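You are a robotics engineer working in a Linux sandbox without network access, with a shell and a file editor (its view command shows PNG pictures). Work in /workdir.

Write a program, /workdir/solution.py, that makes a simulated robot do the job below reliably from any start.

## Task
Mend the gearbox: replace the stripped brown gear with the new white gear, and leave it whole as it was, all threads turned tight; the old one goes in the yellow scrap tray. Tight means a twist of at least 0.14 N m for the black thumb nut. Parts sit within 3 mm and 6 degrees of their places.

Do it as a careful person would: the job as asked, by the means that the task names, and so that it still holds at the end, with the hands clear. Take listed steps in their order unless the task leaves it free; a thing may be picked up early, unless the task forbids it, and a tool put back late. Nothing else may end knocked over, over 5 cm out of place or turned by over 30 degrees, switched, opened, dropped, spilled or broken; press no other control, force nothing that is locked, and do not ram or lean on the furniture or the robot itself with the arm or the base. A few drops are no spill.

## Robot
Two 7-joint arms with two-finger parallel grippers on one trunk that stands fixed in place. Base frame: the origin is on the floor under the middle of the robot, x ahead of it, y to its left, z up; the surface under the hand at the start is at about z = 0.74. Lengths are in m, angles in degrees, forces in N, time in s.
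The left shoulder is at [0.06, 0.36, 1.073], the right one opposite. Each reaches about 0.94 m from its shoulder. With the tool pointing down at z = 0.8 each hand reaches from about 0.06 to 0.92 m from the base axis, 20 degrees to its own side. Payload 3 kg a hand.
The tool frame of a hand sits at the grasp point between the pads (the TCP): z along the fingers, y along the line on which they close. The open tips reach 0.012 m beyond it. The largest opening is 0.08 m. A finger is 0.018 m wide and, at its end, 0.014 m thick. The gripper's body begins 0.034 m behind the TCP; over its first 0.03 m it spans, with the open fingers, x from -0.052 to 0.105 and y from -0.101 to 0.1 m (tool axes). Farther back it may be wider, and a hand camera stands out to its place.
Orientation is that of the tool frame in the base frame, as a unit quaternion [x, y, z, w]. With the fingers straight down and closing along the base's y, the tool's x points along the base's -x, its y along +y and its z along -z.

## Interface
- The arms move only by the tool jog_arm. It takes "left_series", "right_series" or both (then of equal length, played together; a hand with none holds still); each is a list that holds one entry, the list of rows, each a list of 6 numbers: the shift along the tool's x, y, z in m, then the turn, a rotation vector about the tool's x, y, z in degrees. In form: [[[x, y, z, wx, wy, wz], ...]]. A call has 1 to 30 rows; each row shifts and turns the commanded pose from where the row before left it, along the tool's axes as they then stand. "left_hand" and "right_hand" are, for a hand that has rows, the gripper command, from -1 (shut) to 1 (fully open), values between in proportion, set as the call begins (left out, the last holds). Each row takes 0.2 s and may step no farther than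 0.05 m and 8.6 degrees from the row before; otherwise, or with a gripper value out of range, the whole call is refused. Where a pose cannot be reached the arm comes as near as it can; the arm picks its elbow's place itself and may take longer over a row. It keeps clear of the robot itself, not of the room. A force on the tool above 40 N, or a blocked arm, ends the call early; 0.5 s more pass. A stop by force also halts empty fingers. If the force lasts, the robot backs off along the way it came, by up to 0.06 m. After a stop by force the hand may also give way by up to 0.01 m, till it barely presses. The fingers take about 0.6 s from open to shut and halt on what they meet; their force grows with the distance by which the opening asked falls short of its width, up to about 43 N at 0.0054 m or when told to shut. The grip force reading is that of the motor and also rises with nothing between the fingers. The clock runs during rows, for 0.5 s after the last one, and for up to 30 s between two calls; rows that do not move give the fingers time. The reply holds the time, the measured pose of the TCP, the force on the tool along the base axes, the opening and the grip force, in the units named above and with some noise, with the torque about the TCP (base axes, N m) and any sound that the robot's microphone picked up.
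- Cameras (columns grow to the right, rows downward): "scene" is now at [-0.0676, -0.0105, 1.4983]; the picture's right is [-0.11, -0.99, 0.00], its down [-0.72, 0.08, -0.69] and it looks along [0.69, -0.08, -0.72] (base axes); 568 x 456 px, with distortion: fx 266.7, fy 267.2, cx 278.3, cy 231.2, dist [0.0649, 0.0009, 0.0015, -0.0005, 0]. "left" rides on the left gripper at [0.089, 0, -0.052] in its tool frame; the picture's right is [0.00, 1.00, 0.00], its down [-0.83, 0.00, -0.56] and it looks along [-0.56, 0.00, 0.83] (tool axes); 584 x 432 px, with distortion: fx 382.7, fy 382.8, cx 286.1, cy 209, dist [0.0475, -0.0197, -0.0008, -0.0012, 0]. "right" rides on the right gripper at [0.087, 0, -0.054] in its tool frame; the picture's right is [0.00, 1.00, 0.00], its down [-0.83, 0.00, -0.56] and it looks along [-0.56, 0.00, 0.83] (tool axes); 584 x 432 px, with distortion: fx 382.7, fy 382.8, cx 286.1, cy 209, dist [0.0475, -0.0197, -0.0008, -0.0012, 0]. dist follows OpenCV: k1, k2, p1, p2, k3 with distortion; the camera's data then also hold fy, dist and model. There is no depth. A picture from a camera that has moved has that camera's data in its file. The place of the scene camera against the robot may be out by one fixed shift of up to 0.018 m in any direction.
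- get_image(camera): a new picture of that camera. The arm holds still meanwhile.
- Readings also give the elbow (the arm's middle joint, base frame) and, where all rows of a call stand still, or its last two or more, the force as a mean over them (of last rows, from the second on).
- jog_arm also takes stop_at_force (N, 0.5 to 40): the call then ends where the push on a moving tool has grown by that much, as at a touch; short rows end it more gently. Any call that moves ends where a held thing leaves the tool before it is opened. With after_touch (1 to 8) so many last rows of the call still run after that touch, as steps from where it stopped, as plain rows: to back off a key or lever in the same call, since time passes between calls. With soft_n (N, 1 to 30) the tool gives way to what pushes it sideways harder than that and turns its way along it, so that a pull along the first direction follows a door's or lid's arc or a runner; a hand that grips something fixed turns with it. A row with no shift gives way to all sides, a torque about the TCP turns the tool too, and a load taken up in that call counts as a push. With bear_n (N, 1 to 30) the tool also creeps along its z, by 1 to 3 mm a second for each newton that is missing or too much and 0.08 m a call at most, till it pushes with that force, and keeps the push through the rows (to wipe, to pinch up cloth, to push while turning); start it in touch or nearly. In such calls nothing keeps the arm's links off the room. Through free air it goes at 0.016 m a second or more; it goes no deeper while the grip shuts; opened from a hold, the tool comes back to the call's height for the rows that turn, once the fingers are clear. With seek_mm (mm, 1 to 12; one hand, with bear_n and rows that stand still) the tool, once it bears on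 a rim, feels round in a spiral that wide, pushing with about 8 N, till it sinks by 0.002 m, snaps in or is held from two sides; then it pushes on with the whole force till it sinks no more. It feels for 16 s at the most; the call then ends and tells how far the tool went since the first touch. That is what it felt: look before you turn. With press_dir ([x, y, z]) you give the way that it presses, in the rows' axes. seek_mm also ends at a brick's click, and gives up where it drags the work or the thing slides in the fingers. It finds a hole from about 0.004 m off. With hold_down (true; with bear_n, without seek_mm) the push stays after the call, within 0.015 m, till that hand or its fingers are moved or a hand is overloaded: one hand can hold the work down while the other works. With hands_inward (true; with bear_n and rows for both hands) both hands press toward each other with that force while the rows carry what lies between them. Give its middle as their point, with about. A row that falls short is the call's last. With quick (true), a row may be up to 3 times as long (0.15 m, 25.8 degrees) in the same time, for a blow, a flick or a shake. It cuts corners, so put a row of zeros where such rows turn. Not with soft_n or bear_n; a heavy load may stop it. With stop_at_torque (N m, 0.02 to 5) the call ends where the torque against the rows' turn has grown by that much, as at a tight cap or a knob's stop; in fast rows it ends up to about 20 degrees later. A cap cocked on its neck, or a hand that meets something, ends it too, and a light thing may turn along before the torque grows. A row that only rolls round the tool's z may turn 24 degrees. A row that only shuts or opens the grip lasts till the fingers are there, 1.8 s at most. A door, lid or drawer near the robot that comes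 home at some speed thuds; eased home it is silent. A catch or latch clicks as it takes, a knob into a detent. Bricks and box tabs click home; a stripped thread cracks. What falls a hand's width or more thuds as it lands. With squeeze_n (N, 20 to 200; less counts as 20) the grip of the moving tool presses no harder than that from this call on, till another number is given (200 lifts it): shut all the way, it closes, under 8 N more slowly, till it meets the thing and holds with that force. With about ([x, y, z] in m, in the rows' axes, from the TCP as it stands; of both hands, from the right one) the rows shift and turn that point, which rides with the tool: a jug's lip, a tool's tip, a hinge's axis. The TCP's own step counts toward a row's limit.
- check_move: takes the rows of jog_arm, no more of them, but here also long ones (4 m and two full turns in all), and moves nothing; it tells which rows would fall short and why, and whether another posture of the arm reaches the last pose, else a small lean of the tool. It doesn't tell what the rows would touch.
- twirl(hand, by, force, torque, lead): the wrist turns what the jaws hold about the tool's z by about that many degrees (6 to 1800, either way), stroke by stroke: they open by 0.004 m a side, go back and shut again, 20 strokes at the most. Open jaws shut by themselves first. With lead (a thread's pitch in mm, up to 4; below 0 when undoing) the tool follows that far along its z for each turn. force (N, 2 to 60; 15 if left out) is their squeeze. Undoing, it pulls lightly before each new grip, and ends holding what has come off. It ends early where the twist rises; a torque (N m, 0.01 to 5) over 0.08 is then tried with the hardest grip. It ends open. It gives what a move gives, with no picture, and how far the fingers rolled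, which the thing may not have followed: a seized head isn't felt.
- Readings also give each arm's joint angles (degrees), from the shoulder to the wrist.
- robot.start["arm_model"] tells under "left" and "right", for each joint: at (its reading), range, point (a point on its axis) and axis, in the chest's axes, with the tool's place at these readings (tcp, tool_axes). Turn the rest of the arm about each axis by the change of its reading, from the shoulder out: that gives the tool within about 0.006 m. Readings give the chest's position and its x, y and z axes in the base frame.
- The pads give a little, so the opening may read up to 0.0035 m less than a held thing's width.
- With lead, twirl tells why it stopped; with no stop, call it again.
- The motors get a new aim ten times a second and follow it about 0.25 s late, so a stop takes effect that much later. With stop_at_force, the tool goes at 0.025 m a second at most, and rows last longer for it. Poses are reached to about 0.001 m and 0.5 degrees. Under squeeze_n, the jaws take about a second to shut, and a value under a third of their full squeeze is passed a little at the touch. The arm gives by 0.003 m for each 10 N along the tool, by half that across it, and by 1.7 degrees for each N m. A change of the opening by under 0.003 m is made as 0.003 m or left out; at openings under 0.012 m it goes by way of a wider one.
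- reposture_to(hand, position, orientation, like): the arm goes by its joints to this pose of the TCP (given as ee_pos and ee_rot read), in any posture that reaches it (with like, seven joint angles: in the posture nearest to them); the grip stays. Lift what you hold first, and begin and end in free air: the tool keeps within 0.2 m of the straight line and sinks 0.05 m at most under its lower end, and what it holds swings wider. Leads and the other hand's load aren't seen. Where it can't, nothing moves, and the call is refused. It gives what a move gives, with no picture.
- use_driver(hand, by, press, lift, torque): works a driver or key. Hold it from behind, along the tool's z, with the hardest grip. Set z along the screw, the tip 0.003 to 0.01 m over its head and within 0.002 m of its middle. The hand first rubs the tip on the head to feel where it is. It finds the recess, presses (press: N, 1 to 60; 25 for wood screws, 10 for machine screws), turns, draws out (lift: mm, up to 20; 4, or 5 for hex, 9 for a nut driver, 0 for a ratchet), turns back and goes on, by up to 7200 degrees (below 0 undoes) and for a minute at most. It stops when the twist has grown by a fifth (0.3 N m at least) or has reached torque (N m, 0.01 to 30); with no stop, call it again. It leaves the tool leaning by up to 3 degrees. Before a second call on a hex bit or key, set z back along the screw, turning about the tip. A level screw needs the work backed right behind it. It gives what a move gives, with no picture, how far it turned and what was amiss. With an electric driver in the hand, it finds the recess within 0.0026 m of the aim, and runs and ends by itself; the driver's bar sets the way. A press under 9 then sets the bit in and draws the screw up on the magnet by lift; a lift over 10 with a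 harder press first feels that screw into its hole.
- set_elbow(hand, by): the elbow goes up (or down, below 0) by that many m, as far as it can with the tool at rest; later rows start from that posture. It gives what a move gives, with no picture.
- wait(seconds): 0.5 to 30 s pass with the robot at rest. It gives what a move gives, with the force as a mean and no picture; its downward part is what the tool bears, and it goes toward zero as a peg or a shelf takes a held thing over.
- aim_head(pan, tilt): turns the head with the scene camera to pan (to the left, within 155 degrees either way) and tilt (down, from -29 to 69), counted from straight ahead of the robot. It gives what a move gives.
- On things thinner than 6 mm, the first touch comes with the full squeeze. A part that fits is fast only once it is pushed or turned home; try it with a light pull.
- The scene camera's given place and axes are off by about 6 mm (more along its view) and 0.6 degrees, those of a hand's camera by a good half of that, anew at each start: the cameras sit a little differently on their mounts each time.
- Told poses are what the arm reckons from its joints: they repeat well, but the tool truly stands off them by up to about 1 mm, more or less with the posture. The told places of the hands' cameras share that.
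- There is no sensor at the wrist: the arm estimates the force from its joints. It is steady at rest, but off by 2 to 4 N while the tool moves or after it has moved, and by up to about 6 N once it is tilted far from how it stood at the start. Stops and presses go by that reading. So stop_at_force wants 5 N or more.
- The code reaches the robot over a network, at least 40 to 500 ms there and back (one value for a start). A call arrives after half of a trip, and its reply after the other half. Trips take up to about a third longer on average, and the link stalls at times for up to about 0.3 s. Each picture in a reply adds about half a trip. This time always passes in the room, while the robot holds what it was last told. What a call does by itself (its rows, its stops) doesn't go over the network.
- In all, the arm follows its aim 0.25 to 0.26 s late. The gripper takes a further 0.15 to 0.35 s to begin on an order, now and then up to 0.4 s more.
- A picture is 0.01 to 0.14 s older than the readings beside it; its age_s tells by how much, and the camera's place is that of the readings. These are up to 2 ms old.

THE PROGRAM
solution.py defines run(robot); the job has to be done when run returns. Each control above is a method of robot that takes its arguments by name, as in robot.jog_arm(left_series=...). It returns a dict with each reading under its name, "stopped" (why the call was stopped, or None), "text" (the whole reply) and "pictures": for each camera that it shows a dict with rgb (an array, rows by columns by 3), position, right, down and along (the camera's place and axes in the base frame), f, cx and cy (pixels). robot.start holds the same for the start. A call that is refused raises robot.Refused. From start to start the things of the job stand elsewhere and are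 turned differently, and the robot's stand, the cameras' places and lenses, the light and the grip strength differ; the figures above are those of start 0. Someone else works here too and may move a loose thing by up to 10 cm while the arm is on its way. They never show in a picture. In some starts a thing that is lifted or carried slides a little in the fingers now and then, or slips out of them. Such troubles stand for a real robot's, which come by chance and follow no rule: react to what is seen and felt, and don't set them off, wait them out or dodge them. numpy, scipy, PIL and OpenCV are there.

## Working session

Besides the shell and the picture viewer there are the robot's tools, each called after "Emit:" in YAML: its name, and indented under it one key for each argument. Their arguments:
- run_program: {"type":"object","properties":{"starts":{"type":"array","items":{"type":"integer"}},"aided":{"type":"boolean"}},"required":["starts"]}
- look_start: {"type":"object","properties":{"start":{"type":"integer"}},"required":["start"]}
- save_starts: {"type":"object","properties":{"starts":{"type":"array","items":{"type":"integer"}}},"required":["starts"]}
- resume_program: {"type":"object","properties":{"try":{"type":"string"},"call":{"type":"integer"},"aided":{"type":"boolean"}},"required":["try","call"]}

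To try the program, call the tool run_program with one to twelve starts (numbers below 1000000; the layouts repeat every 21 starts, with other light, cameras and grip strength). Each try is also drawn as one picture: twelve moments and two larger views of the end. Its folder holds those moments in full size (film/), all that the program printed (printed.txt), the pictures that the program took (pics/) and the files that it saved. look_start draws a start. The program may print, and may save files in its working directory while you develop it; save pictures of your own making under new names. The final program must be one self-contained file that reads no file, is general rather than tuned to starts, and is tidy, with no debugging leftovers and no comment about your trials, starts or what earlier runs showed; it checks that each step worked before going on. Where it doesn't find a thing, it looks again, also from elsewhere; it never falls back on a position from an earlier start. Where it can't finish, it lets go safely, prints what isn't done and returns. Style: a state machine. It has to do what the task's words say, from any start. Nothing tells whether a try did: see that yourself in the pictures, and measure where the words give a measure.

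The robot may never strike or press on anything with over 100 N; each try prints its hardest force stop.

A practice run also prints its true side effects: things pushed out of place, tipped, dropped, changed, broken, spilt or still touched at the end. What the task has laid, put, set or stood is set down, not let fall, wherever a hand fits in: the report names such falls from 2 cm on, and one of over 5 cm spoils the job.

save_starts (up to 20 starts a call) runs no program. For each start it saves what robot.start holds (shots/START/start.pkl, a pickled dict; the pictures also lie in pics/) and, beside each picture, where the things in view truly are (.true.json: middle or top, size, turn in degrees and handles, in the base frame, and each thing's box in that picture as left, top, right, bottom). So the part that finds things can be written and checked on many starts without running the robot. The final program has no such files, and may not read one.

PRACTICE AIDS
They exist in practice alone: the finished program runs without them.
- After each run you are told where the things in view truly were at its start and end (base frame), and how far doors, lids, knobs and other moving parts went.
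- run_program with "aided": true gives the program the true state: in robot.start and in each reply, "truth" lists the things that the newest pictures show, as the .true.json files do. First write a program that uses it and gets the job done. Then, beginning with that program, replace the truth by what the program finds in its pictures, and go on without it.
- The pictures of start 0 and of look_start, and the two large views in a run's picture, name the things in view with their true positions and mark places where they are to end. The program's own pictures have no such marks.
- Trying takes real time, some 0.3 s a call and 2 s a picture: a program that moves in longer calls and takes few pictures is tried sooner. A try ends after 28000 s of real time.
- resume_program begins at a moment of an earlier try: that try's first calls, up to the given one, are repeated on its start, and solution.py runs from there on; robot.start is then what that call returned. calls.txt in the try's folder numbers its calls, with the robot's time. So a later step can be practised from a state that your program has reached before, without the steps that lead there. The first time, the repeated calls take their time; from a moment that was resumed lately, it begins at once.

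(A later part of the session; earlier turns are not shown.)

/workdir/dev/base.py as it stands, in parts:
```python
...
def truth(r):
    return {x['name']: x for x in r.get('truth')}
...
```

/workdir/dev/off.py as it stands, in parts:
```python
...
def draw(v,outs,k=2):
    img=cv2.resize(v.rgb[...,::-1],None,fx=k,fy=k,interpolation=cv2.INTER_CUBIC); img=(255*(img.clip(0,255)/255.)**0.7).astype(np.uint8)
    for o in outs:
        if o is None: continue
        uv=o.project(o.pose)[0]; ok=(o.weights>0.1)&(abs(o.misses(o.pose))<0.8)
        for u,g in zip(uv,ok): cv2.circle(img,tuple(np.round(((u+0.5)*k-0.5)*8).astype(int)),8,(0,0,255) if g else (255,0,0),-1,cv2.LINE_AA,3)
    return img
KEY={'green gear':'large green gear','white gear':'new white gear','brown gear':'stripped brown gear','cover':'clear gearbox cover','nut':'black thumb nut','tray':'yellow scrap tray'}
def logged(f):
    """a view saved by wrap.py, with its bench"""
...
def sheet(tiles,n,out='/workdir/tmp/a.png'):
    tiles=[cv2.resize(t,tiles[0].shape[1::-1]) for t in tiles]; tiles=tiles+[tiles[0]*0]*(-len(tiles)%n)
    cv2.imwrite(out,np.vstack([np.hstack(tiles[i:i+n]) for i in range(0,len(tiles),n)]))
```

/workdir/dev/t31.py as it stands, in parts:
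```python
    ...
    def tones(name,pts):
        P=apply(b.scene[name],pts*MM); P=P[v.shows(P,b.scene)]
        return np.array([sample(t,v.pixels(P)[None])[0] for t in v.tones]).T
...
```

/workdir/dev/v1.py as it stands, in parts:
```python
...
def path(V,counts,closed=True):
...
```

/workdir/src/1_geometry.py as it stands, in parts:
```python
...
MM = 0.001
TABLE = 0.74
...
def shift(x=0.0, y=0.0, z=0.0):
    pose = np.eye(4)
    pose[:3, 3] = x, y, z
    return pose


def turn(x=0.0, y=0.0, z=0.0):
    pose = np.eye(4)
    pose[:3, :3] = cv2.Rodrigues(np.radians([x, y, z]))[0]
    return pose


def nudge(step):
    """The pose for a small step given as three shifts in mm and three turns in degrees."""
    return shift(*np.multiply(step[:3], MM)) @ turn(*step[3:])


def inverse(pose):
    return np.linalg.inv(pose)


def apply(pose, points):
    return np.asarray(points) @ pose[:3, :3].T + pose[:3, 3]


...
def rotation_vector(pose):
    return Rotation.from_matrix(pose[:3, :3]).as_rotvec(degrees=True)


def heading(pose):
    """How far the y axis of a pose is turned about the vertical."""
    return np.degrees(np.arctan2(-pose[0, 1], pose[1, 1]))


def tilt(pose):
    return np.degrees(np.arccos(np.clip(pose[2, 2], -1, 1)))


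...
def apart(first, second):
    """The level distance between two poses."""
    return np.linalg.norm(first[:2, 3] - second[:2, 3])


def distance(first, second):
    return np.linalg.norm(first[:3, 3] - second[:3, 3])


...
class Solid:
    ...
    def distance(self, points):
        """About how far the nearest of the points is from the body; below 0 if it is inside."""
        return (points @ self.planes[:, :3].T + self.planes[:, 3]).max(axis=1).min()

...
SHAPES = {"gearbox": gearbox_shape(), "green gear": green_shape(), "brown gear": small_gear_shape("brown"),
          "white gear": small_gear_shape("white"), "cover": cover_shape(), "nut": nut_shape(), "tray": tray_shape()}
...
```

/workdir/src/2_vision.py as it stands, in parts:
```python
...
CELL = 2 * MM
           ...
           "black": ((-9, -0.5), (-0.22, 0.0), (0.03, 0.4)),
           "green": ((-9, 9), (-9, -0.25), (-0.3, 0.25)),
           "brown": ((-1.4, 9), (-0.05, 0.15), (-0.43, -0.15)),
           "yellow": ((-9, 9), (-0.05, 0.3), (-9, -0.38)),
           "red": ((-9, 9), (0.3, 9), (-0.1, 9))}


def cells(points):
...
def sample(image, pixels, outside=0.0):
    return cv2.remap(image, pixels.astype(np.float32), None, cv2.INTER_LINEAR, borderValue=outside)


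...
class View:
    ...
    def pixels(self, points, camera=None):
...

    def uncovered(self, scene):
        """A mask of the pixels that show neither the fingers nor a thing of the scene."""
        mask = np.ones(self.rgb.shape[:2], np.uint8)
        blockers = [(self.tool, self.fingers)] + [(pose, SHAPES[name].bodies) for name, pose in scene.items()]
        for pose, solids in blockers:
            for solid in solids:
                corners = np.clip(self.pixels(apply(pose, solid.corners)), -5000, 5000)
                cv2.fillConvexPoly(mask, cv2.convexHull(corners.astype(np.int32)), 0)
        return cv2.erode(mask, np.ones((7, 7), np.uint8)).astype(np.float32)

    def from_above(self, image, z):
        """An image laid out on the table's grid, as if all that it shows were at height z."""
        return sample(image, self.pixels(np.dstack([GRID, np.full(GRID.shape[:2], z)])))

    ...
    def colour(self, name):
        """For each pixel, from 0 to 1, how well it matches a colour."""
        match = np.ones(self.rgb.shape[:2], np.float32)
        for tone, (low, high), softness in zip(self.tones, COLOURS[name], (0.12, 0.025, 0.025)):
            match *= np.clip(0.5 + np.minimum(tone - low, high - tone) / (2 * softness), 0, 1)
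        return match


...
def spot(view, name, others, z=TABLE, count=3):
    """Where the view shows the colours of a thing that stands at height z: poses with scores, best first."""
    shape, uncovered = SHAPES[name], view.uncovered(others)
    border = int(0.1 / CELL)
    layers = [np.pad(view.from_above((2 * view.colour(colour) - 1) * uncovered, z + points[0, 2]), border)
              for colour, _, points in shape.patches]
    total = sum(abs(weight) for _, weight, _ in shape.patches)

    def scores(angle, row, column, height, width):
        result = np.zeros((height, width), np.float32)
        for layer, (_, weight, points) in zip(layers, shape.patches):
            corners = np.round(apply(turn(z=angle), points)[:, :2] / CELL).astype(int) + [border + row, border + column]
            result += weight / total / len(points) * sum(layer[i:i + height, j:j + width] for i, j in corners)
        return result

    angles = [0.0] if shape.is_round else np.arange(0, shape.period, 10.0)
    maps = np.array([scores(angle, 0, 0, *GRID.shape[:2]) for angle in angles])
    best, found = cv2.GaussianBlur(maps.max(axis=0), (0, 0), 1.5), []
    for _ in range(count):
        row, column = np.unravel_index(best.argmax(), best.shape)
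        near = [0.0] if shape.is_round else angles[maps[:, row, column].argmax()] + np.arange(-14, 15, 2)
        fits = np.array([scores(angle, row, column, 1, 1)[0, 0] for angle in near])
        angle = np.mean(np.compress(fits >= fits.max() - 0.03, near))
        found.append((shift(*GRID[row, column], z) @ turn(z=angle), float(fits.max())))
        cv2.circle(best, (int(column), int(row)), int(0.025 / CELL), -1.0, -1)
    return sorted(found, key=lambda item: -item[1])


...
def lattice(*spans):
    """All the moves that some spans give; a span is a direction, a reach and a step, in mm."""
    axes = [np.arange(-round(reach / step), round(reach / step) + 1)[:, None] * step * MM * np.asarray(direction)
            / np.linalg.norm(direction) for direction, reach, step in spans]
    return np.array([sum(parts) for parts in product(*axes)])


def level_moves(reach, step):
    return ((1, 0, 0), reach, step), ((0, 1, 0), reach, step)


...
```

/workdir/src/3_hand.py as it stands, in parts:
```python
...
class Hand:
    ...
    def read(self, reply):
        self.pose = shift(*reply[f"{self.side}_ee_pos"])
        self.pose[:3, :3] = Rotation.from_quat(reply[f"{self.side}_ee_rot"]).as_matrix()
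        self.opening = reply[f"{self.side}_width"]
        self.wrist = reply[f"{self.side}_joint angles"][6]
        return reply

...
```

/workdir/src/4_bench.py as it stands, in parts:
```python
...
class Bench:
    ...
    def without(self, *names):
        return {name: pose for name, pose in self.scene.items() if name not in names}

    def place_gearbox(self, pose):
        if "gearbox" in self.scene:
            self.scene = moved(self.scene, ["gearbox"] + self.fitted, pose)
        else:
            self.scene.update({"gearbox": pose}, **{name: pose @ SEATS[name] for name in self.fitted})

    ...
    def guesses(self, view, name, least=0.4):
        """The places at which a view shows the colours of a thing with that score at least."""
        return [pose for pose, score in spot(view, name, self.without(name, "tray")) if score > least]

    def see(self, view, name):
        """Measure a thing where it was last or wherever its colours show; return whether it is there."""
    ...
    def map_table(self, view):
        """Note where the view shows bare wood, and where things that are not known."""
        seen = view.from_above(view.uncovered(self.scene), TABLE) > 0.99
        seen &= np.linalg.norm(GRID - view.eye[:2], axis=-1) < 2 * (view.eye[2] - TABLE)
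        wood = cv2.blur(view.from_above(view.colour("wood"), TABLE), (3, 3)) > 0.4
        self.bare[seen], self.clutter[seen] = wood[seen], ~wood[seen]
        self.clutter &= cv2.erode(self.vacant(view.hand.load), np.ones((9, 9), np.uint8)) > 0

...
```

View /workdir/tmp/a.png

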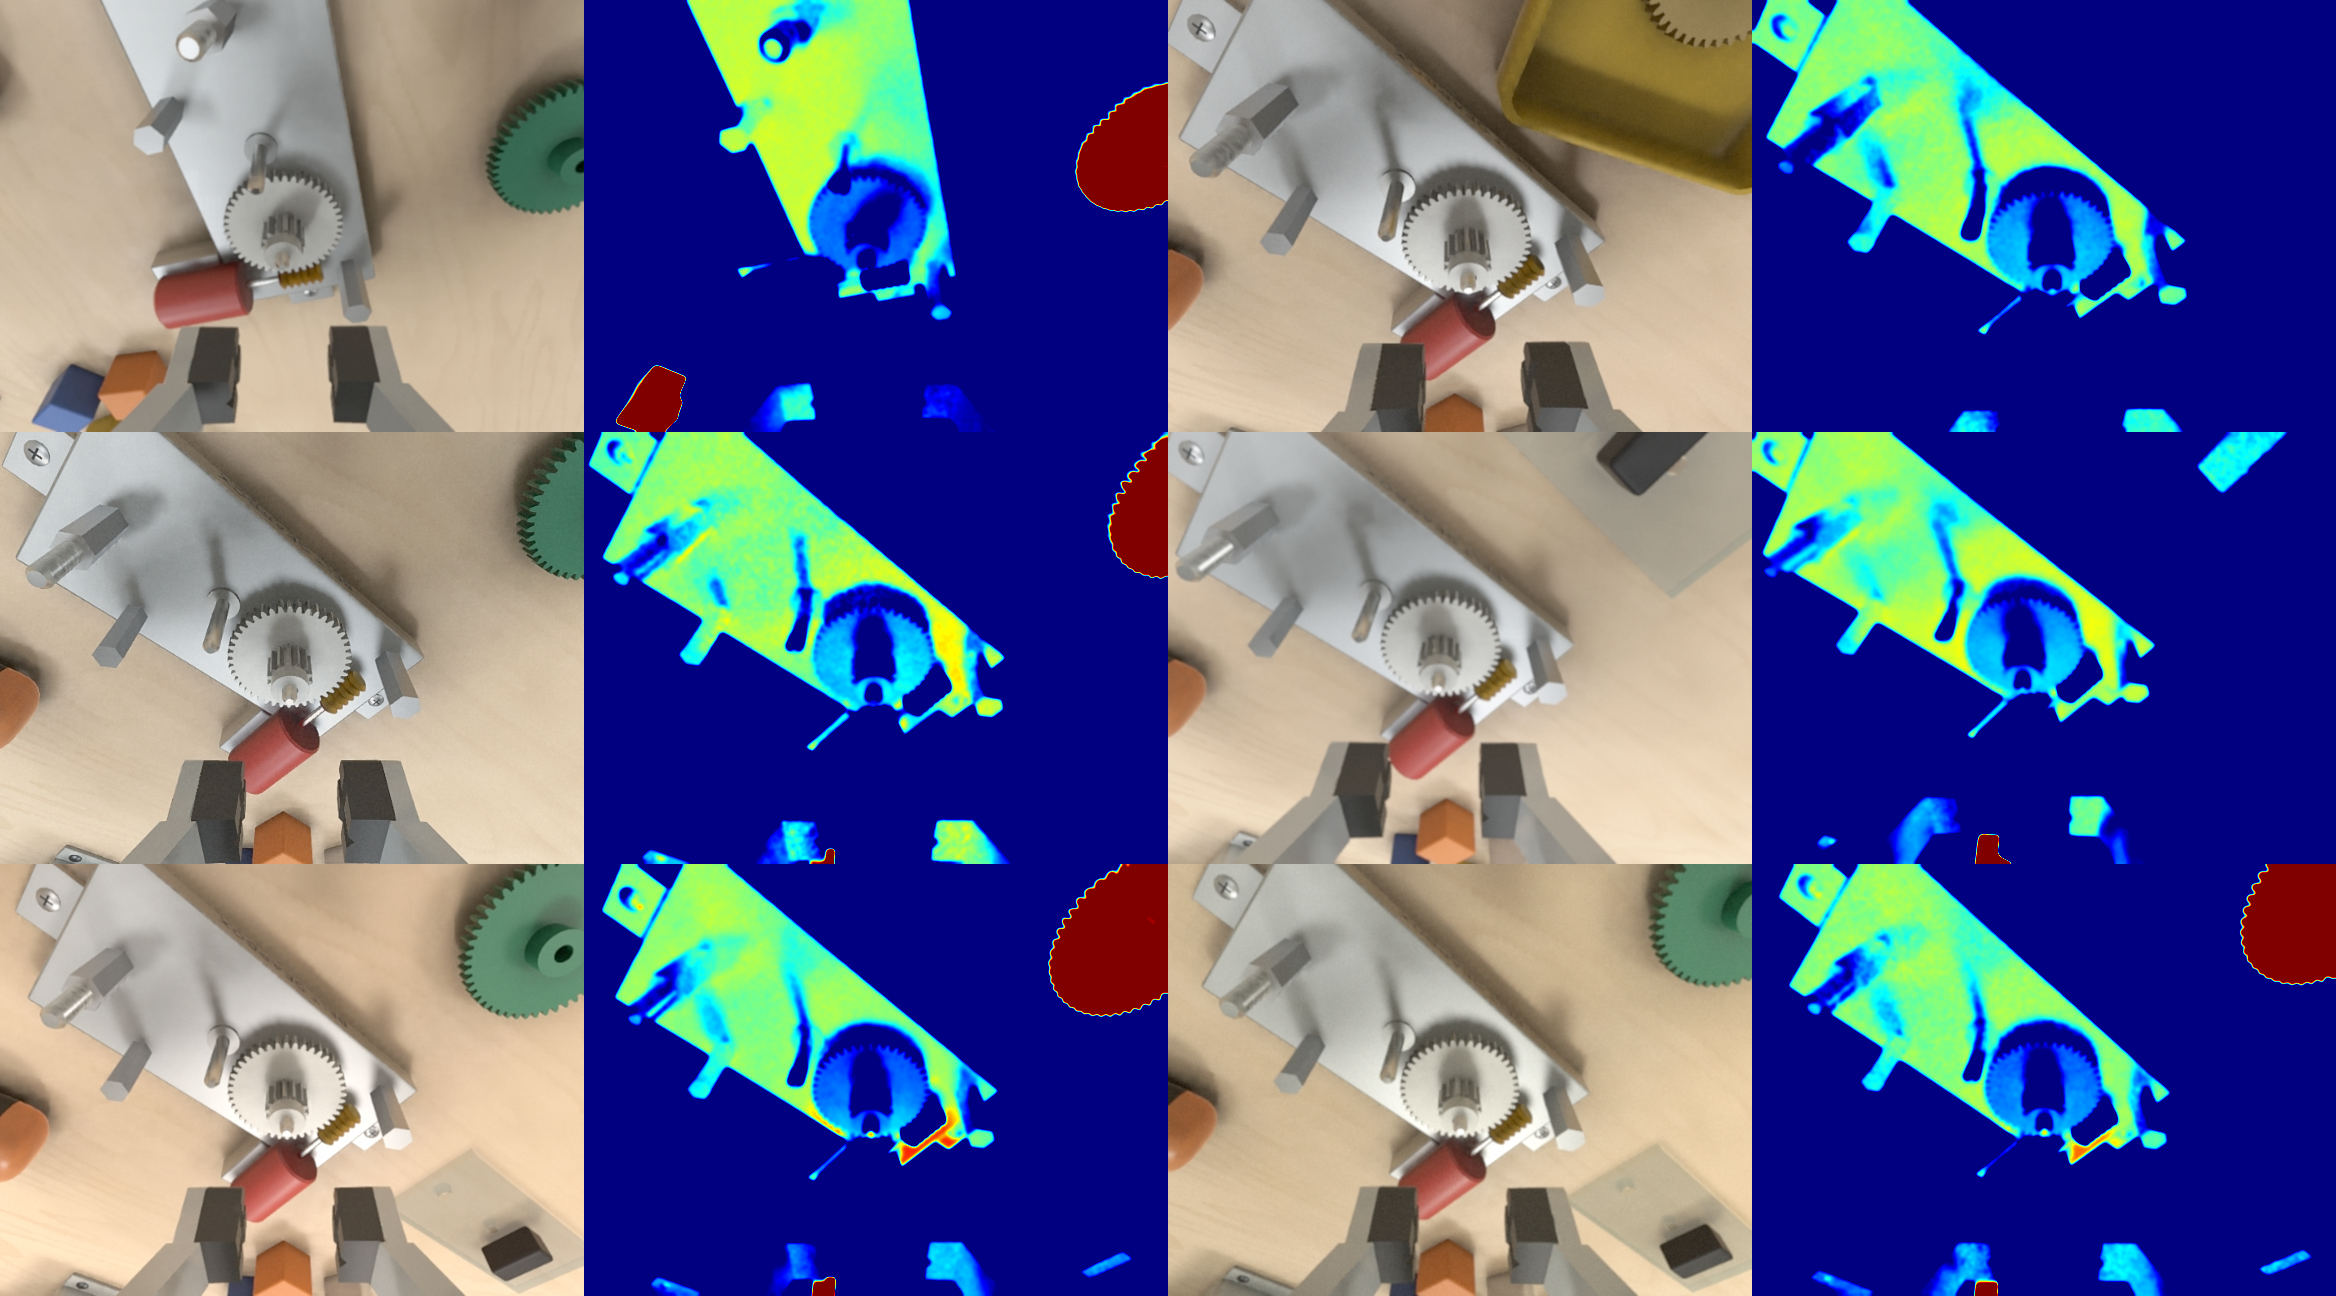

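```bash
cd /workdir && cp -r src src_v22 && python - <<'E'
import re
p='src/2_vision.py'; s=open(p).read()
old=s[s.index("    def uncovered(self, scene):"):s.index("    def from_above(self, image, z):")]
new='''    def silhouette(self, pose, bodies):
        mask = np.zeros(self.rgb.shape[:2], np.uint8)
        for body in bodies:
            corners = np.clip(self.pixels(apply(pose, body.corners)), -5000, 5000)
            cv2.fillConvexPoly(mask, cv2.convexHull((8 * corners).astype(np.int32)), 1, shift=3)
        return mask

    def uncovered(self, scene, panes_too=False):
        """A mask of the pixels that show neither the fingers nor a thing of the scene."""
        mask = self.silhouette(self.tool, self.fingers)
        for name, pose in scene.items():
            mask |= self.silhouette(pose, SHAPES[name].bodies if panes_too else SHAPES[name].solids)
        return cv2.erode(1 - mask, np.ones((7, 7), np.uint8)).astype(np.float32)

    def evidence(self, colour, scene):
        """For each pixel, from -1 to 1, whether a thing of that colour shows; 0 where the scene has one."""
        alike = {name: pose for name, pose in scene.items() if name in BEARERS.get(colour, ())}
        return (2 * self.colour(colour) - 1) * self.uncovered(alike)

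'''
s=s.replace(old,new)
s=s.replace('''           "red": ((-9, 9), (0.3, 9), (-0.1, 9))}
''','''           "red": ((-9, 9), (0.3, 9), (-0.1, 9))}
BEARERS = {"white": ("gearbox", "white gear"), "black": ("cover", "nut")}       # colours that things share
''')
s=s.replace('''    shape, uncovered = SHAPES[name], view.uncovered(others)
    border = int(0.1 / CELL)
    layers = [np.pad(view.from_above((2 * view.colour(colour) - 1) * uncovered, z + points[0, 2]), border)
''','''    shape, border = SHAPES[name], int(0.1 / CELL)
    layers = [np.pad(view.from_above(view.evidence(colour, others), z + points[0, 2]), border)
''')
s+='''

# ---------------------------------------------------------------------------- measuring by silhouettes

def gap_below(name, pose, others):
    """How far a thing at that pose is from resting on the table or on one of the others."""
    points = apply(pose, SHAPES[name].corners)
    gaps = [body.distance(apply(inverse(place), points))
            for other, place in others.items() if apart(pose, place) < 0.1 for body in SHAPES[other].bodies]
    return min(gaps + [points[:, 2].min() - TABLE])


def fit_silhouettes(views, name, others, guess, swing):
    """The pose in which a thing best fills a patch of its colour in several views; None if there is none.

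    It may lie some way from the guess, on other things too, and be turned from it by up to swing.
    """
    solids, chance = SHAPES[name].solids, np.random.default_rng(0)
    corners = np.vstack([solid.corners for solid in solids])
    middle = corners.mean(axis=0)
    evidence = [view.evidence(SHAPES[name].patches[0][0], others) for view in views]
    places = [*guess[:2, 3], TABLE + 0.03] + lattice(*level_moves(39, 3), ((0, 0, 1), 27, 3))
    radius = np.linalg.norm(corners - middle, axis=1).max() * views[0].focal[0] / distance(views[0].camera, guess)
    votes = np.mean([sample(cv2.GaussianBlur(image, (0, 0), radius / 2) - cv2.GaussianBlur(image, (0, 0), radius),
                            view.pixels(places)[None])[0] for view, image in zip(views, evidence)], axis=0)
    if votes.max() < 0.2:
        return None

    def score(centred):
        pose = centred @ shift(*-middle)
        if np.linalg.norm(rotation_vector(inverse(guess) @ pose) * [1, 1, not SHAPES[name].is_round]) > swing:
            return -np.inf
        filled = np.mean([cv2.sumElems(cv2.copyTo(image, view.silhouette(pose, solids)))[0]
                          for view, image in zip(views, evidence)])
        return filled / (2 * radius ** 2) - 0.06 * min(abs(gap_below(name, pose, others)) / (4 * MM), 1)

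    def climb(height, centred, stride, steps):
        for step in chance.normal(size=(steps, 6)) * stride * [1, 1, 1, 5, 5, 5]:
            trial = centred @ nudge(step)
            height, centred = max((height, centred), (score(trial), trial), key=lambda item: item[0])
        return height, centred

    turns = Rotation.random(150, random_state=0).as_rotvec(degrees=True) * swing / 180
    starts = [shift(*places[votes.argmax()]) @ turn(z=heading(guess)) @ turn(*vector) for vector in turns]
    climbers = [(score(start), start) for start in starts]
    for count, stride in ((60, 2.0), (24, 1.2), (10, 0.7), (4, 0.4), (2, 0.2)):
        climbers = sorted(climbers, key=lambda item: -item[0])[:count]
        climbers = [climb(*climber, stride, min(900 // count, 150)) for climber in climbers]
    pose = max(climbers, key=lambda item: item[0])[1] @ shift(*-middle)
    masks = [view.silhouette(pose, solids) for view in views]
    bands = [cv2.dilate(mask, np.ones((17, 17), np.uint8)) - cv2.dilate(mask, np.ones((5, 5), np.uint8)) for mask in masks]
    inside, outside = (np.mean([cv2.mean(image, mask)[0] for image, mask in zip(evidence, areas)]) for areas in (masks, bands))
    print(f'votes {votes.max():.2f} inside {inside:.2f} outside {outside:.2f}', [round(c[0],3) for c in climbers], 'gap', round(gap_below(name,pose,others)*1000,1))
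    return pose
'''
open(p,'w').write(s)
p='src/4_bench.py'; s=open(p).read()
s=s.replace('spot(view, name, self.without(name, "tray"))','spot(view, name, self.without(name))')
s=s.replace('view.uncovered(self.scene), TABLE)','view.uncovered(self.scene, panes_too=True), TABLE)')
open(p,'w').write(s)
E
cat > dev/t32.py <<'E'
exec(open('/workdir/dev/off.py').read())
SW={'nut':180,'cover':50,'green gear':90,'white gear':180,'brown gear':180}
def case(run,ns,name):
    vs=[logged(f'/workdir/runs/{run}/v{n:03d}.pkl') for n in ns]; b=vs[0].bench
    t=[v.truth[KEY[name]] for v in vs if KEY[name] in v.truth][0]
    guess=shift(t['centre'][0]+0.012,t['centre'][1]-0.015,TABLE)@turn(z=heading(b.scene[name]))
    t0=time.time(); print(run,ns,name,end=' '); p=fit_silhouettes(vs,name,b.without(name,'tray'),guess,SW[name])
    if p is None: print('none'); return []
    c=SHAPES[name].corners; m=apply(p,(c.min(0)+c.max(0))/2)
    print('    err',(m-t['centre'])*1000,'tilt',round(tilt(p)),t['tilt'],f'{time.time()-t0:.1f}s')
    tiles=[]
    for v in vs:
        k=2; img=draw(v,[],k); e=v.evidence(SHAPES[name].patches[0][0],b.without(name))
        cs=cv2.findContours(cv2.resize((e>0).astype(np.uint8),None,fx=k,fy=k),cv2.RETR_LIST,cv2.CHAIN_APPROX_NONE)[0]; cv2.drawContours(img,cs,-1,(255,0,0),1)
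        for s in SHAPES[name].bodies: cv2.polylines(img,[cv2.convexHull((v.pixels(apply(p,s.corners))*k+0.5).astype(np.int32))],True,(0,0,255),1)
        u=(v.pixels(m)*k).astype(int); im=cv2.copyMakeBorder(img,300,300,300,300,0); r=170 if name!='cover' else 280
        tiles.append(cv2.resize(im[u[1]+300-r:u[1]+300+r,u[0]+300-r:u[0]+300+r],(300,300)))
    return tiles
if __name__=='__main__':
    T=[]
    for a in eval(sys.argv[1]): T+=case(*a)
    sheet(T,6)
E
python dev/t32.py "[('023_start300',(15,16,17),'nut'),('024_start300',(18,19,20),'nut'),('023_start300',(32,33,34),'green gear'),('022_start310',(142,28,145),'white gear'),('022_start310',(142,28,145),'green gear'),('023_start300',(15,16,17),'brown gear')]"
```

```text
023_start300 (15, 16, 17) nut votes 0.89 inside 0.74 outside -0.98 [np.float64(0.899), np.float64(0.896)] gap -1.4
    err [-0.21  0.82  1.  ] tilt 48 180 3.0s
024_start300 (18, 19, 20) nut votes 0.88 inside 0.75 outside -0.99 [np.float64(0.867), np.float64(0.869)] gap -1.2
    err [-0.68  0.57  1.21] tilt 47 180 2.8s
023_start300 (32, 33, 34) green gear votes 0.76 inside 0.92 outside -0.92 [np.float64(0.913), np.float64(0.91)] gap 0.1
    err [ 0.23  0.98 -0.02] tilt 56 56 3.0s
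022_start310 (142, 28, 145) white gear votes 0.62 inside 0.81 outside -1.00 [np.float64(0.671), np.float64(0.671)] gap -0.0
    err [-0.73 -0.3   4.44] tilt 20 16 2.9s
022_start310 (142, 28, 145) green gear votes 0.70 inside 0.76 outside -0.97 [np.float64(0.748), np.float64(0.748)] gap -0.0
    err [-0.79  1.77  2.54] tilt 36 23 2.1s
023_start300 (15, 16, 17) brown gear votes 0.67 inside 0.75 outside -0.95 [np.float64(1.048), np.float64(0.986)] gap 0.5
    err [ 0.5  -2.9   1.26] tilt 13 0 2.5s
```

View /workdir/tmp/a.png

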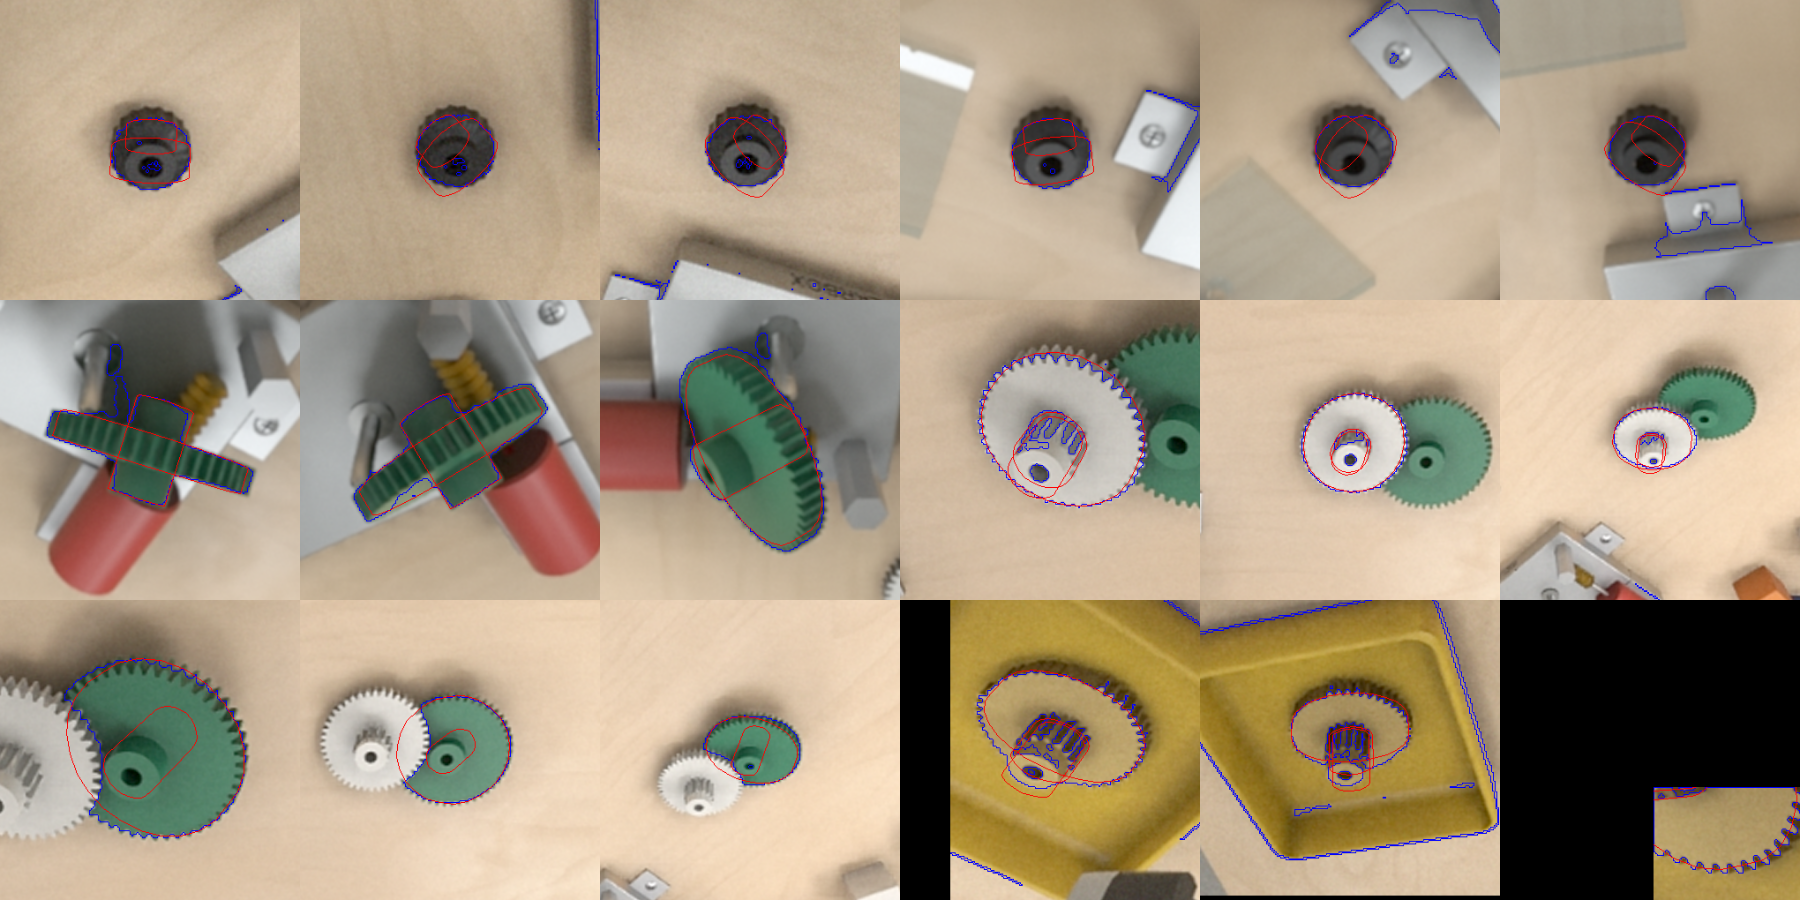

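```bash
cd /workdir && cat > dev/t33.py <<'E'
exec(open('/workdir/dev/off.py').read())
import re
tiles=[]
for r in sorted(glob.glob('/workdir/runs/022_start*'))+sorted(glob.glob('/workdir/runs/020_start*')):
    log=open(r+'/log.txt').read()
    n=re.findall(r'LOOK v(\d+)',log.split('STATE park_cover')[0])[-1]
    v=logged(f'{r}/v{n}.pkl'); b=v.bench; b.see(v,'nut'); m=v.silhouette(b.scene['nut'],SHAPES['nut'].solids)
    K=lambda k:np.ones((k,k),np.uint8)
    i=cv2.erode(m,K(5))>0; o=(cv2.dilate(m,K(13))-cv2.dilate(m,K(5)))>0; L=v.tones[0]
    print(r[-3:],'in',np.percentile(L[i],[50,90,99]).round(2),'out',np.percentile(L[o],[1,10,50]).round(2),'red',np.percentile(v.tones[1][i],[1,50,99]).round(2),'blue',np.percentile(v.tones[2][i],[1,50,99]).round(2))
E
python dev/t33.py
```

```text
300 in [-0.94 -0.9  -0.87] out [-1.12 -0.9  -0.05] red [-0.16 -0.14  0.03] blue [-0.02  0.2   0.22]
301 in [-0.99 -0.92 -0.89] out [-1.17 -1.02 -0.05] red [-0.17 -0.14  0.05] blue [-0.04  0.2   0.22]
302 in [-1.15 -0.99 -0.96] out [-1.11 -0.94 -0.07] red [-0.16 -0.13  0.03] blue [-0.04  0.18  0.21]
303 in [-1.1  -1.01 -0.98] out [-0.89 -0.71 -0.1 ] red [-0.16 -0.13  0.02] blue [-0.01  0.2   0.22]
304 in [-1.13 -1.04 -1.  ] out [-1.08 -0.91 -0.07] red [-0.17 -0.13  0.04] blue [-0.03  0.19  0.25]
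305 in [-1.09 -1.01 -0.96] out [-1.11 -0.92 -0.06] red [-0.19 -0.12  0.07] blue [-0.09  0.19  0.25]
306 in [-1.11 -0.9  -0.85] out [-1.17 -0.93  0.05] red [-0.19 -0.12  0.05] blue [-0.05  0.19  0.26]
307 in [-1.15 -1.04 -1.02] out [-1.   -0.91 -0.1 ] red [-0.15 -0.13  0.04] blue [-0.04  0.19  0.2 ]
308 in [-0.98 -0.92 -0.89] out [-1.04 -0.88 -0.04] red [-0.16 -0.13  0.04] blue [-0.03  0.19  0.22]
309 in [-1.25 -1.11 -1.07] out [-0.92 -0.77 -0.12] red [-0.14 -0.12  0.03] blue [-0.01  0.19  0.21]
310 in [-1.08 -0.99 -0.95] out [-1.04 -0.8  -0.08] red [-0.18 -0.12  0.07] blue [-0.08  0.18  0.23]
311 in [-1.11 -0.92 -0.88] out [-0.86 -0.73  0.04] red [-0.16 -0.13  0.02] blue [-0.01  0.18  0.21]
200 in [-1.3  -1.2  -1.13] out [-1.01 -0.85 -0.17] red [-0.17 -0.13  0.05] blue [-0.04  0.2   0.24]
201 in [-1.16 -0.98 -0.93] out [-0.91 -0.8  -0.  ] red [-0.17 -0.12  0.04] blue [-0.02  0.19  0.23]
202 in [-0.77 -0.67 -0.64] out [-1.15 -0.98  0.02] red [-0.16 -0.14  0.03] blue [-0.03  0.19  0.22]
203 in [-0.92 -0.71 -0.67] out [-1.16 -1.03  0.02] red [-0.17 -0.14  0.07] blue [-0.04  0.2   0.23]
204 in [-1.16 -1.04 -0.98] out [-0.67 -0.57 -0.03] red [-0.17 -0.13  0.02] blue [0.01 0.2  0.25]
205 in [-1.19 -1.04 -1.  ] out [-1.03 -0.87 -0.07] red [-0.16 -0.13  0.02] blue [-0.02  0.2   0.23]
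206 in [-1.28 -1.08 -1.05] out [-0.75 -0.63 -0.11] red [-0.16 -0.13  0.03] blue [-0.02  0.2   0.22]
207 in [-1.01 -0.89 -0.87] out [-0.99 -0.86 -0.02] red [-0.18 -0.14  0.03] blue [-0.01  0.19  0.24]
208 in [-1.23 -1.07 -1.03] out [-0.83 -0.73 -0.08] red [-0.16 -0.13  0.02] blue [-0.01  0.2   0.23]
209 in [-0.91 -0.84 -0.81] out [-1.02 -0.9  -0.04] red [-0.15 -0.13  0.02] blue [-0.02  0.2   0.22]
210 in [-0.9  -0.84 -0.81] out [-0.93 -0.76 -0.01] red [-0.17 -0.15  0.02] blue [-0.01  0.21  0.23]
211 in [-1.29 -1.09 -1.04] out [-1.01 -0.89 -0.11] red [-0.19 -0.14  0.06] blue [-0.05  0.19  0.26]
```

```bash
cd /workdir && python - <<'E'
p='src/2_vision.py'; s=open(p).read()
s=s.replace('''           "green": ((-9, 9)''','''           "dark": ((-9, -0.6), (-0.22, 0.15), (-0.3, 0.4)),
           "green": ((-9, 9)''')
s=s.replace('''BEARERS = {"white": ("gearbox", "white gear"), "black": ("cover", "nut")}       # colours that things share''','''BEARERS = {"white": ("gearbox", "white gear"), "black": ("cover", "nut"), "dark": ("cover", "nut")}''')
s=s.replace('''    evidence = [view.evidence(SHAPES[name].patches[0][0], others) for view in views]''','''    colour = SHAPES[name].patches[0][0].replace("black", "dark")      # black flanks take on the table's hue
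    evidence = [view.evidence(colour, others) for view in views]''')
open(p,'w').write(s)
E
sed -i "s/e=v.evidence(SHAPES\[name\].patches\[0\]\[0\],/e=v.evidence(SHAPES[name].patches[0][0].replace('black','dark'),/" dev/t32.py
grep -n "LOOK" runs/022_start302/log.txt | head -12 | cut -c1-100
python dev/t32.py "[('023_start300',(15,16,17),'nut'),('024_start300',(18,19,20),'nut'),('024_start300',(18,19,20),'cover'),('022_start302',(4,5,6),'cover'),('022_start302',(4,5,6),'nut'),('020_start202',(4,5,6),'nut'),('020_start202',(4,5,6),'cover'),('020_start202',(4,5,6),'green gear')]"
```

```text
5:   6.2 #3     LOOK v001 right (658.4 5.8 118.2 h31.0 t22.1) load None
8:  11.3 #5     LOOK v002 right (682.8 29.5 125.4 h-28.6 t0.1) load None
11:  16.4 #7     LOOK v003 right (683.3 28.3 125.3 h91.6 t0.1) load None
19:  26.0 #10    LOOK v004 left (655.7 44.3 118.3 h-28.5 t21.8) load None
22:  31.6 #12    LOOK v005 left (687.3 21.5 125.7 h-88.7 t0.3) load None
25:  36.9 #14    LOOK v006 left (687.0 22.9 125.0 h31.0 t0.4) load None
32:  40.7 #16    LOOK v007 left (550.5 119.1 280.0 h0.5 t0.4) load None
34:  43.6 #18    LOOK v008 left (602.3 189.1 110.9 h-17.7 t0.2) load None
40:  51.8 #21    LOOK v009 right (683.2 -156.3 138.6 h18.2 t0.2) load None
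48:  55.9 #23    LOOK v010 right (685.2 -22.2 103.3 h28.3 t0.3) load None
56: 132.1 #27    LOOK v011 right (684.5 -22.1 103.1 h28.4 t0.3) load None
64: 208.7 #31    LOOK v012 right (684.9 -21.9 106.0 h28.5 t0.4) load None
023_start300 (15, 16, 17) nut votes 0.93 inside 0.98 outside -0.99 [np.float64(1.403), np.float64(1.344)] gap -0.1
    err [ 0.46 -0.04  0.13] tilt 177 180 3.0s
024_start300 (18, 19, 20) nut votes 0.92 inside 0.98 outside -0.91 [np.float64(1.324), np.float64(1.324)] gap 0.1
    err [-0.04  0.73 -0.05] tilt 179 180 3.0s
024_start300 (18, 19, 20) cover votes 0.75 inside 0.90 outside -0.99 [np.float64(1.052), np.float64(1.056)] gap -0.4
    err [-0.89  0.77  0.3 ] tilt 0 0 1.7sTraceback (most recent call last):
  File "/workdir/dev/t32.py", line 21, in <module>
    for a in eval(sys.argv[1]): T+=case(*a)
                                   ~~~~^^^^
  File "/workdir/dev/t32.py", line 17, in case
    tiles.append(cv2.resize(im[u[1]+300-r:u[1]+300+r,u[0]+300-r:u[0]+300+r],(300,300)))
                 ~~~~~~~~~~^^^^^^^^^^^^^^^^^^^^^^^^^^^^^^^^^^^^^^^^^^^^^^^^^^^^^^^^^^^
cv2.error: OpenCV(4.12.0) /io/opencv/modules/imgproc/src/resize.cpp:4208: error: (-215:Assertion failed) !ssize.empty() in function 'resize'
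```

View /workdir/tmp/a.png

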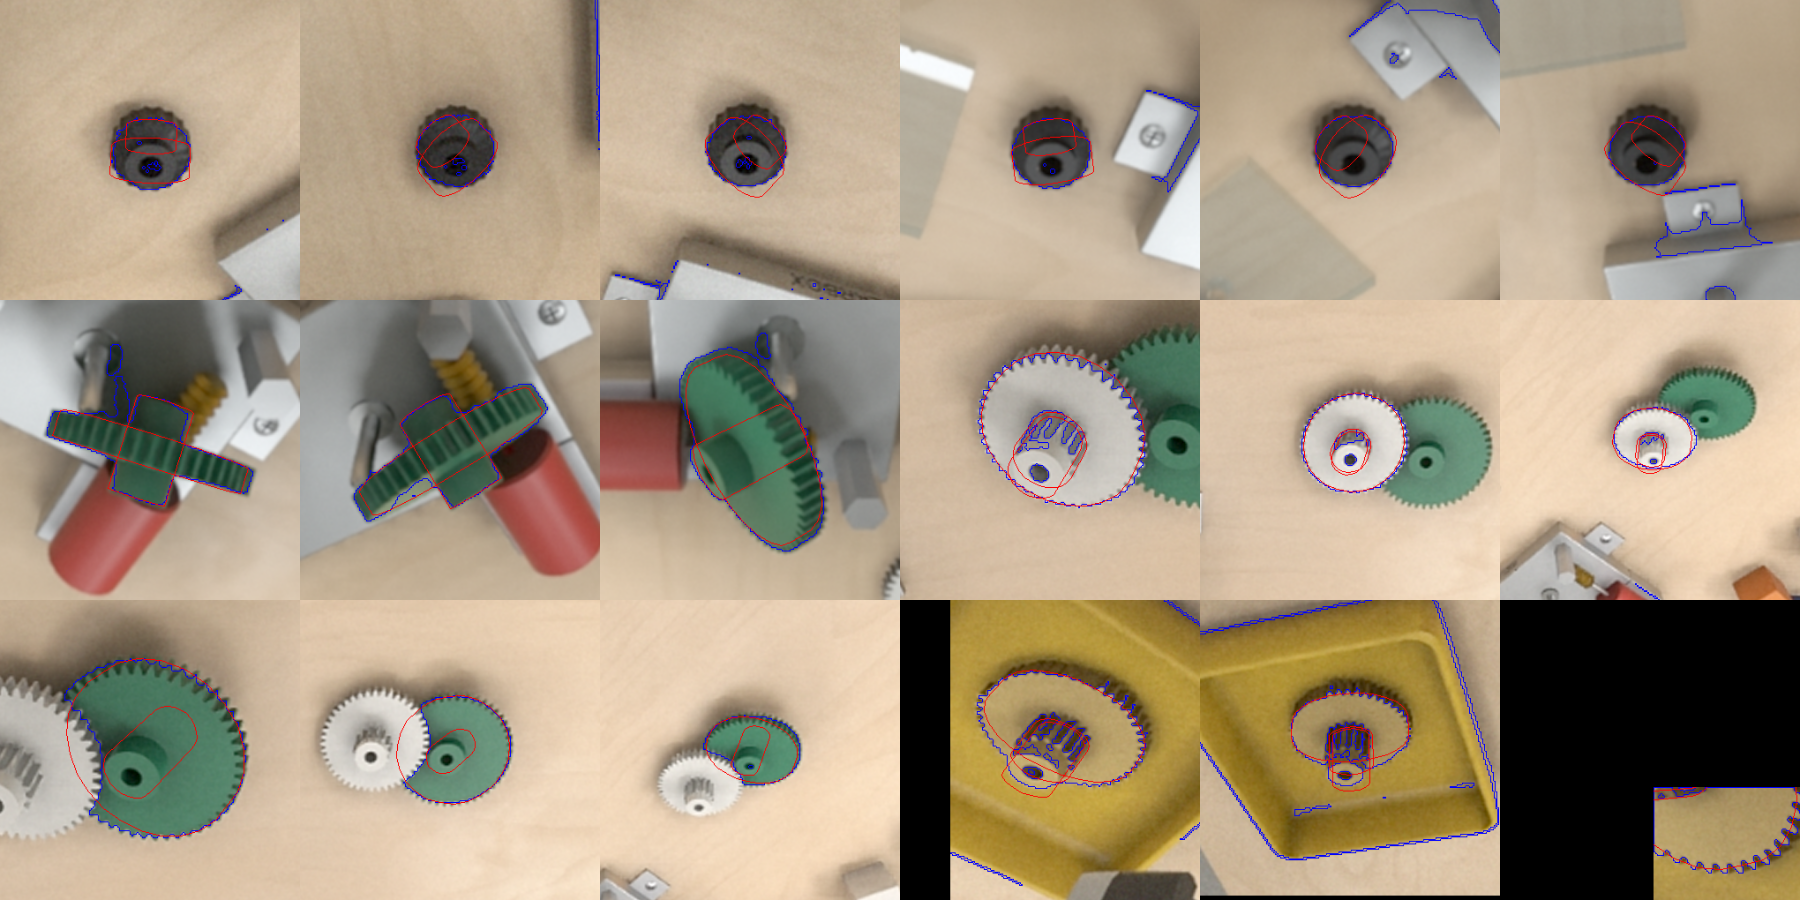

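```bash
cd /workdir && python - <<'E'
p='dev/t32.py'; s=open(p).read()
s=s.replace("def case(run,ns,name):\n    vs=[logged(f'/workdir/runs/{run}/v{n:03d}.pkl') for n in ns]; b=vs[0].bench",
"""def case(run,ns,name):
    vs=[logged(f'/workdir/runs/{run}/v{n:03d}.pkl') for n in ns]; b=vs[0].bench
    if ns[0]==4:
        later=[logged(f'/workdir/runs/{run}/v{n:03d}.pkl') for n in range(7,40) if __import__('os').path.exists(f'/workdir/runs/{run}/v{n:03d}.pkl')]
        h=[l.hand for l in later if l.hand.side==vs[0].hand.side][0]; b.place_gearbox(h.gearbox)
        for v in vs: v.hand.mount=h.mount""")
s=s.replace("u=(v.pixels(m)*k).astype(int);","u=np.clip(v.pixels(m)*k,0,[1168,864]).astype(int);")
open(p,'w').write(s)
E
python dev/t32.py "[('023_start300',(15,16,17),'nut'),('024_start300',(18,19,20),'nut'),('022_start302',(4,5,6),'cover'),('022_start302',(4,5,6),'nut'),('020_start202',(4,5,6),'nut'),('020_start202',(4,5,6),'cover'),('022_start306',(4,5,6),'nut'),('022_start306',(4,5,6),'cover')]"
```

```text
023_start300 (15, 16, 17) nut votes 0.93 inside 0.98 outside -0.99 [np.float64(1.403), np.float64(1.344)] gap -0.1
    err [ 0.46 -0.04  0.13] tilt 177 180 2.9s
024_start300 (18, 19, 20) nut votes 0.92 inside 0.98 outside -0.91 [np.float64(1.324), np.float64(1.324)] gap 0.1
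    err [-0.04  0.73 -0.05] tilt 179 180 2.9s
022_start302 (4, 5, 6) cover votes 0.79 inside 0.92 outside -0.91 [np.float64(1.507), np.float64(1.495)] gap 0.0
    err [-0.73 -0.44  2.03] tilt 11 0 2.5s
022_start302 (4, 5, 6) nut votes 0.76 inside 0.92 outside -0.93 [np.float64(2.215), np.float64(2.213)] gap -0.3
    err [-0.26 -0.55  0.12] tilt 2 0 3.2s
020_start202 (4, 5, 6) nut votes 0.74 inside 0.89 outside -0.94 [np.float64(2.187), np.float64(2.187)] gap -0.4
    err [-0.06 -0.03 -0.42] tilt 3 0 3.2s
020_start202 (4, 5, 6) cover votes 0.80 inside 0.92 outside -0.91 [np.float64(1.5), np.float64(1.501)] gap 0.2
    err [-0.59  0.47  1.31] tilt 11 0 2.5s
022_start306 (4, 5, 6) nut votes 0.74 inside 0.90 outside -0.89 [np.float64(2.17), np.float64(2.171)] gap -0.2
    err [-0.08 -0.03 -0.6 ] tilt 1 0 3.2s
022_start306 (4, 5, 6) cover votes 0.79 inside 0.93 outside -0.83 [np.float64(1.461), np.float64(1.456)] gap 2.0
    err [-0.08  0.31 -0.17] tilt 5 0 2.5s
```

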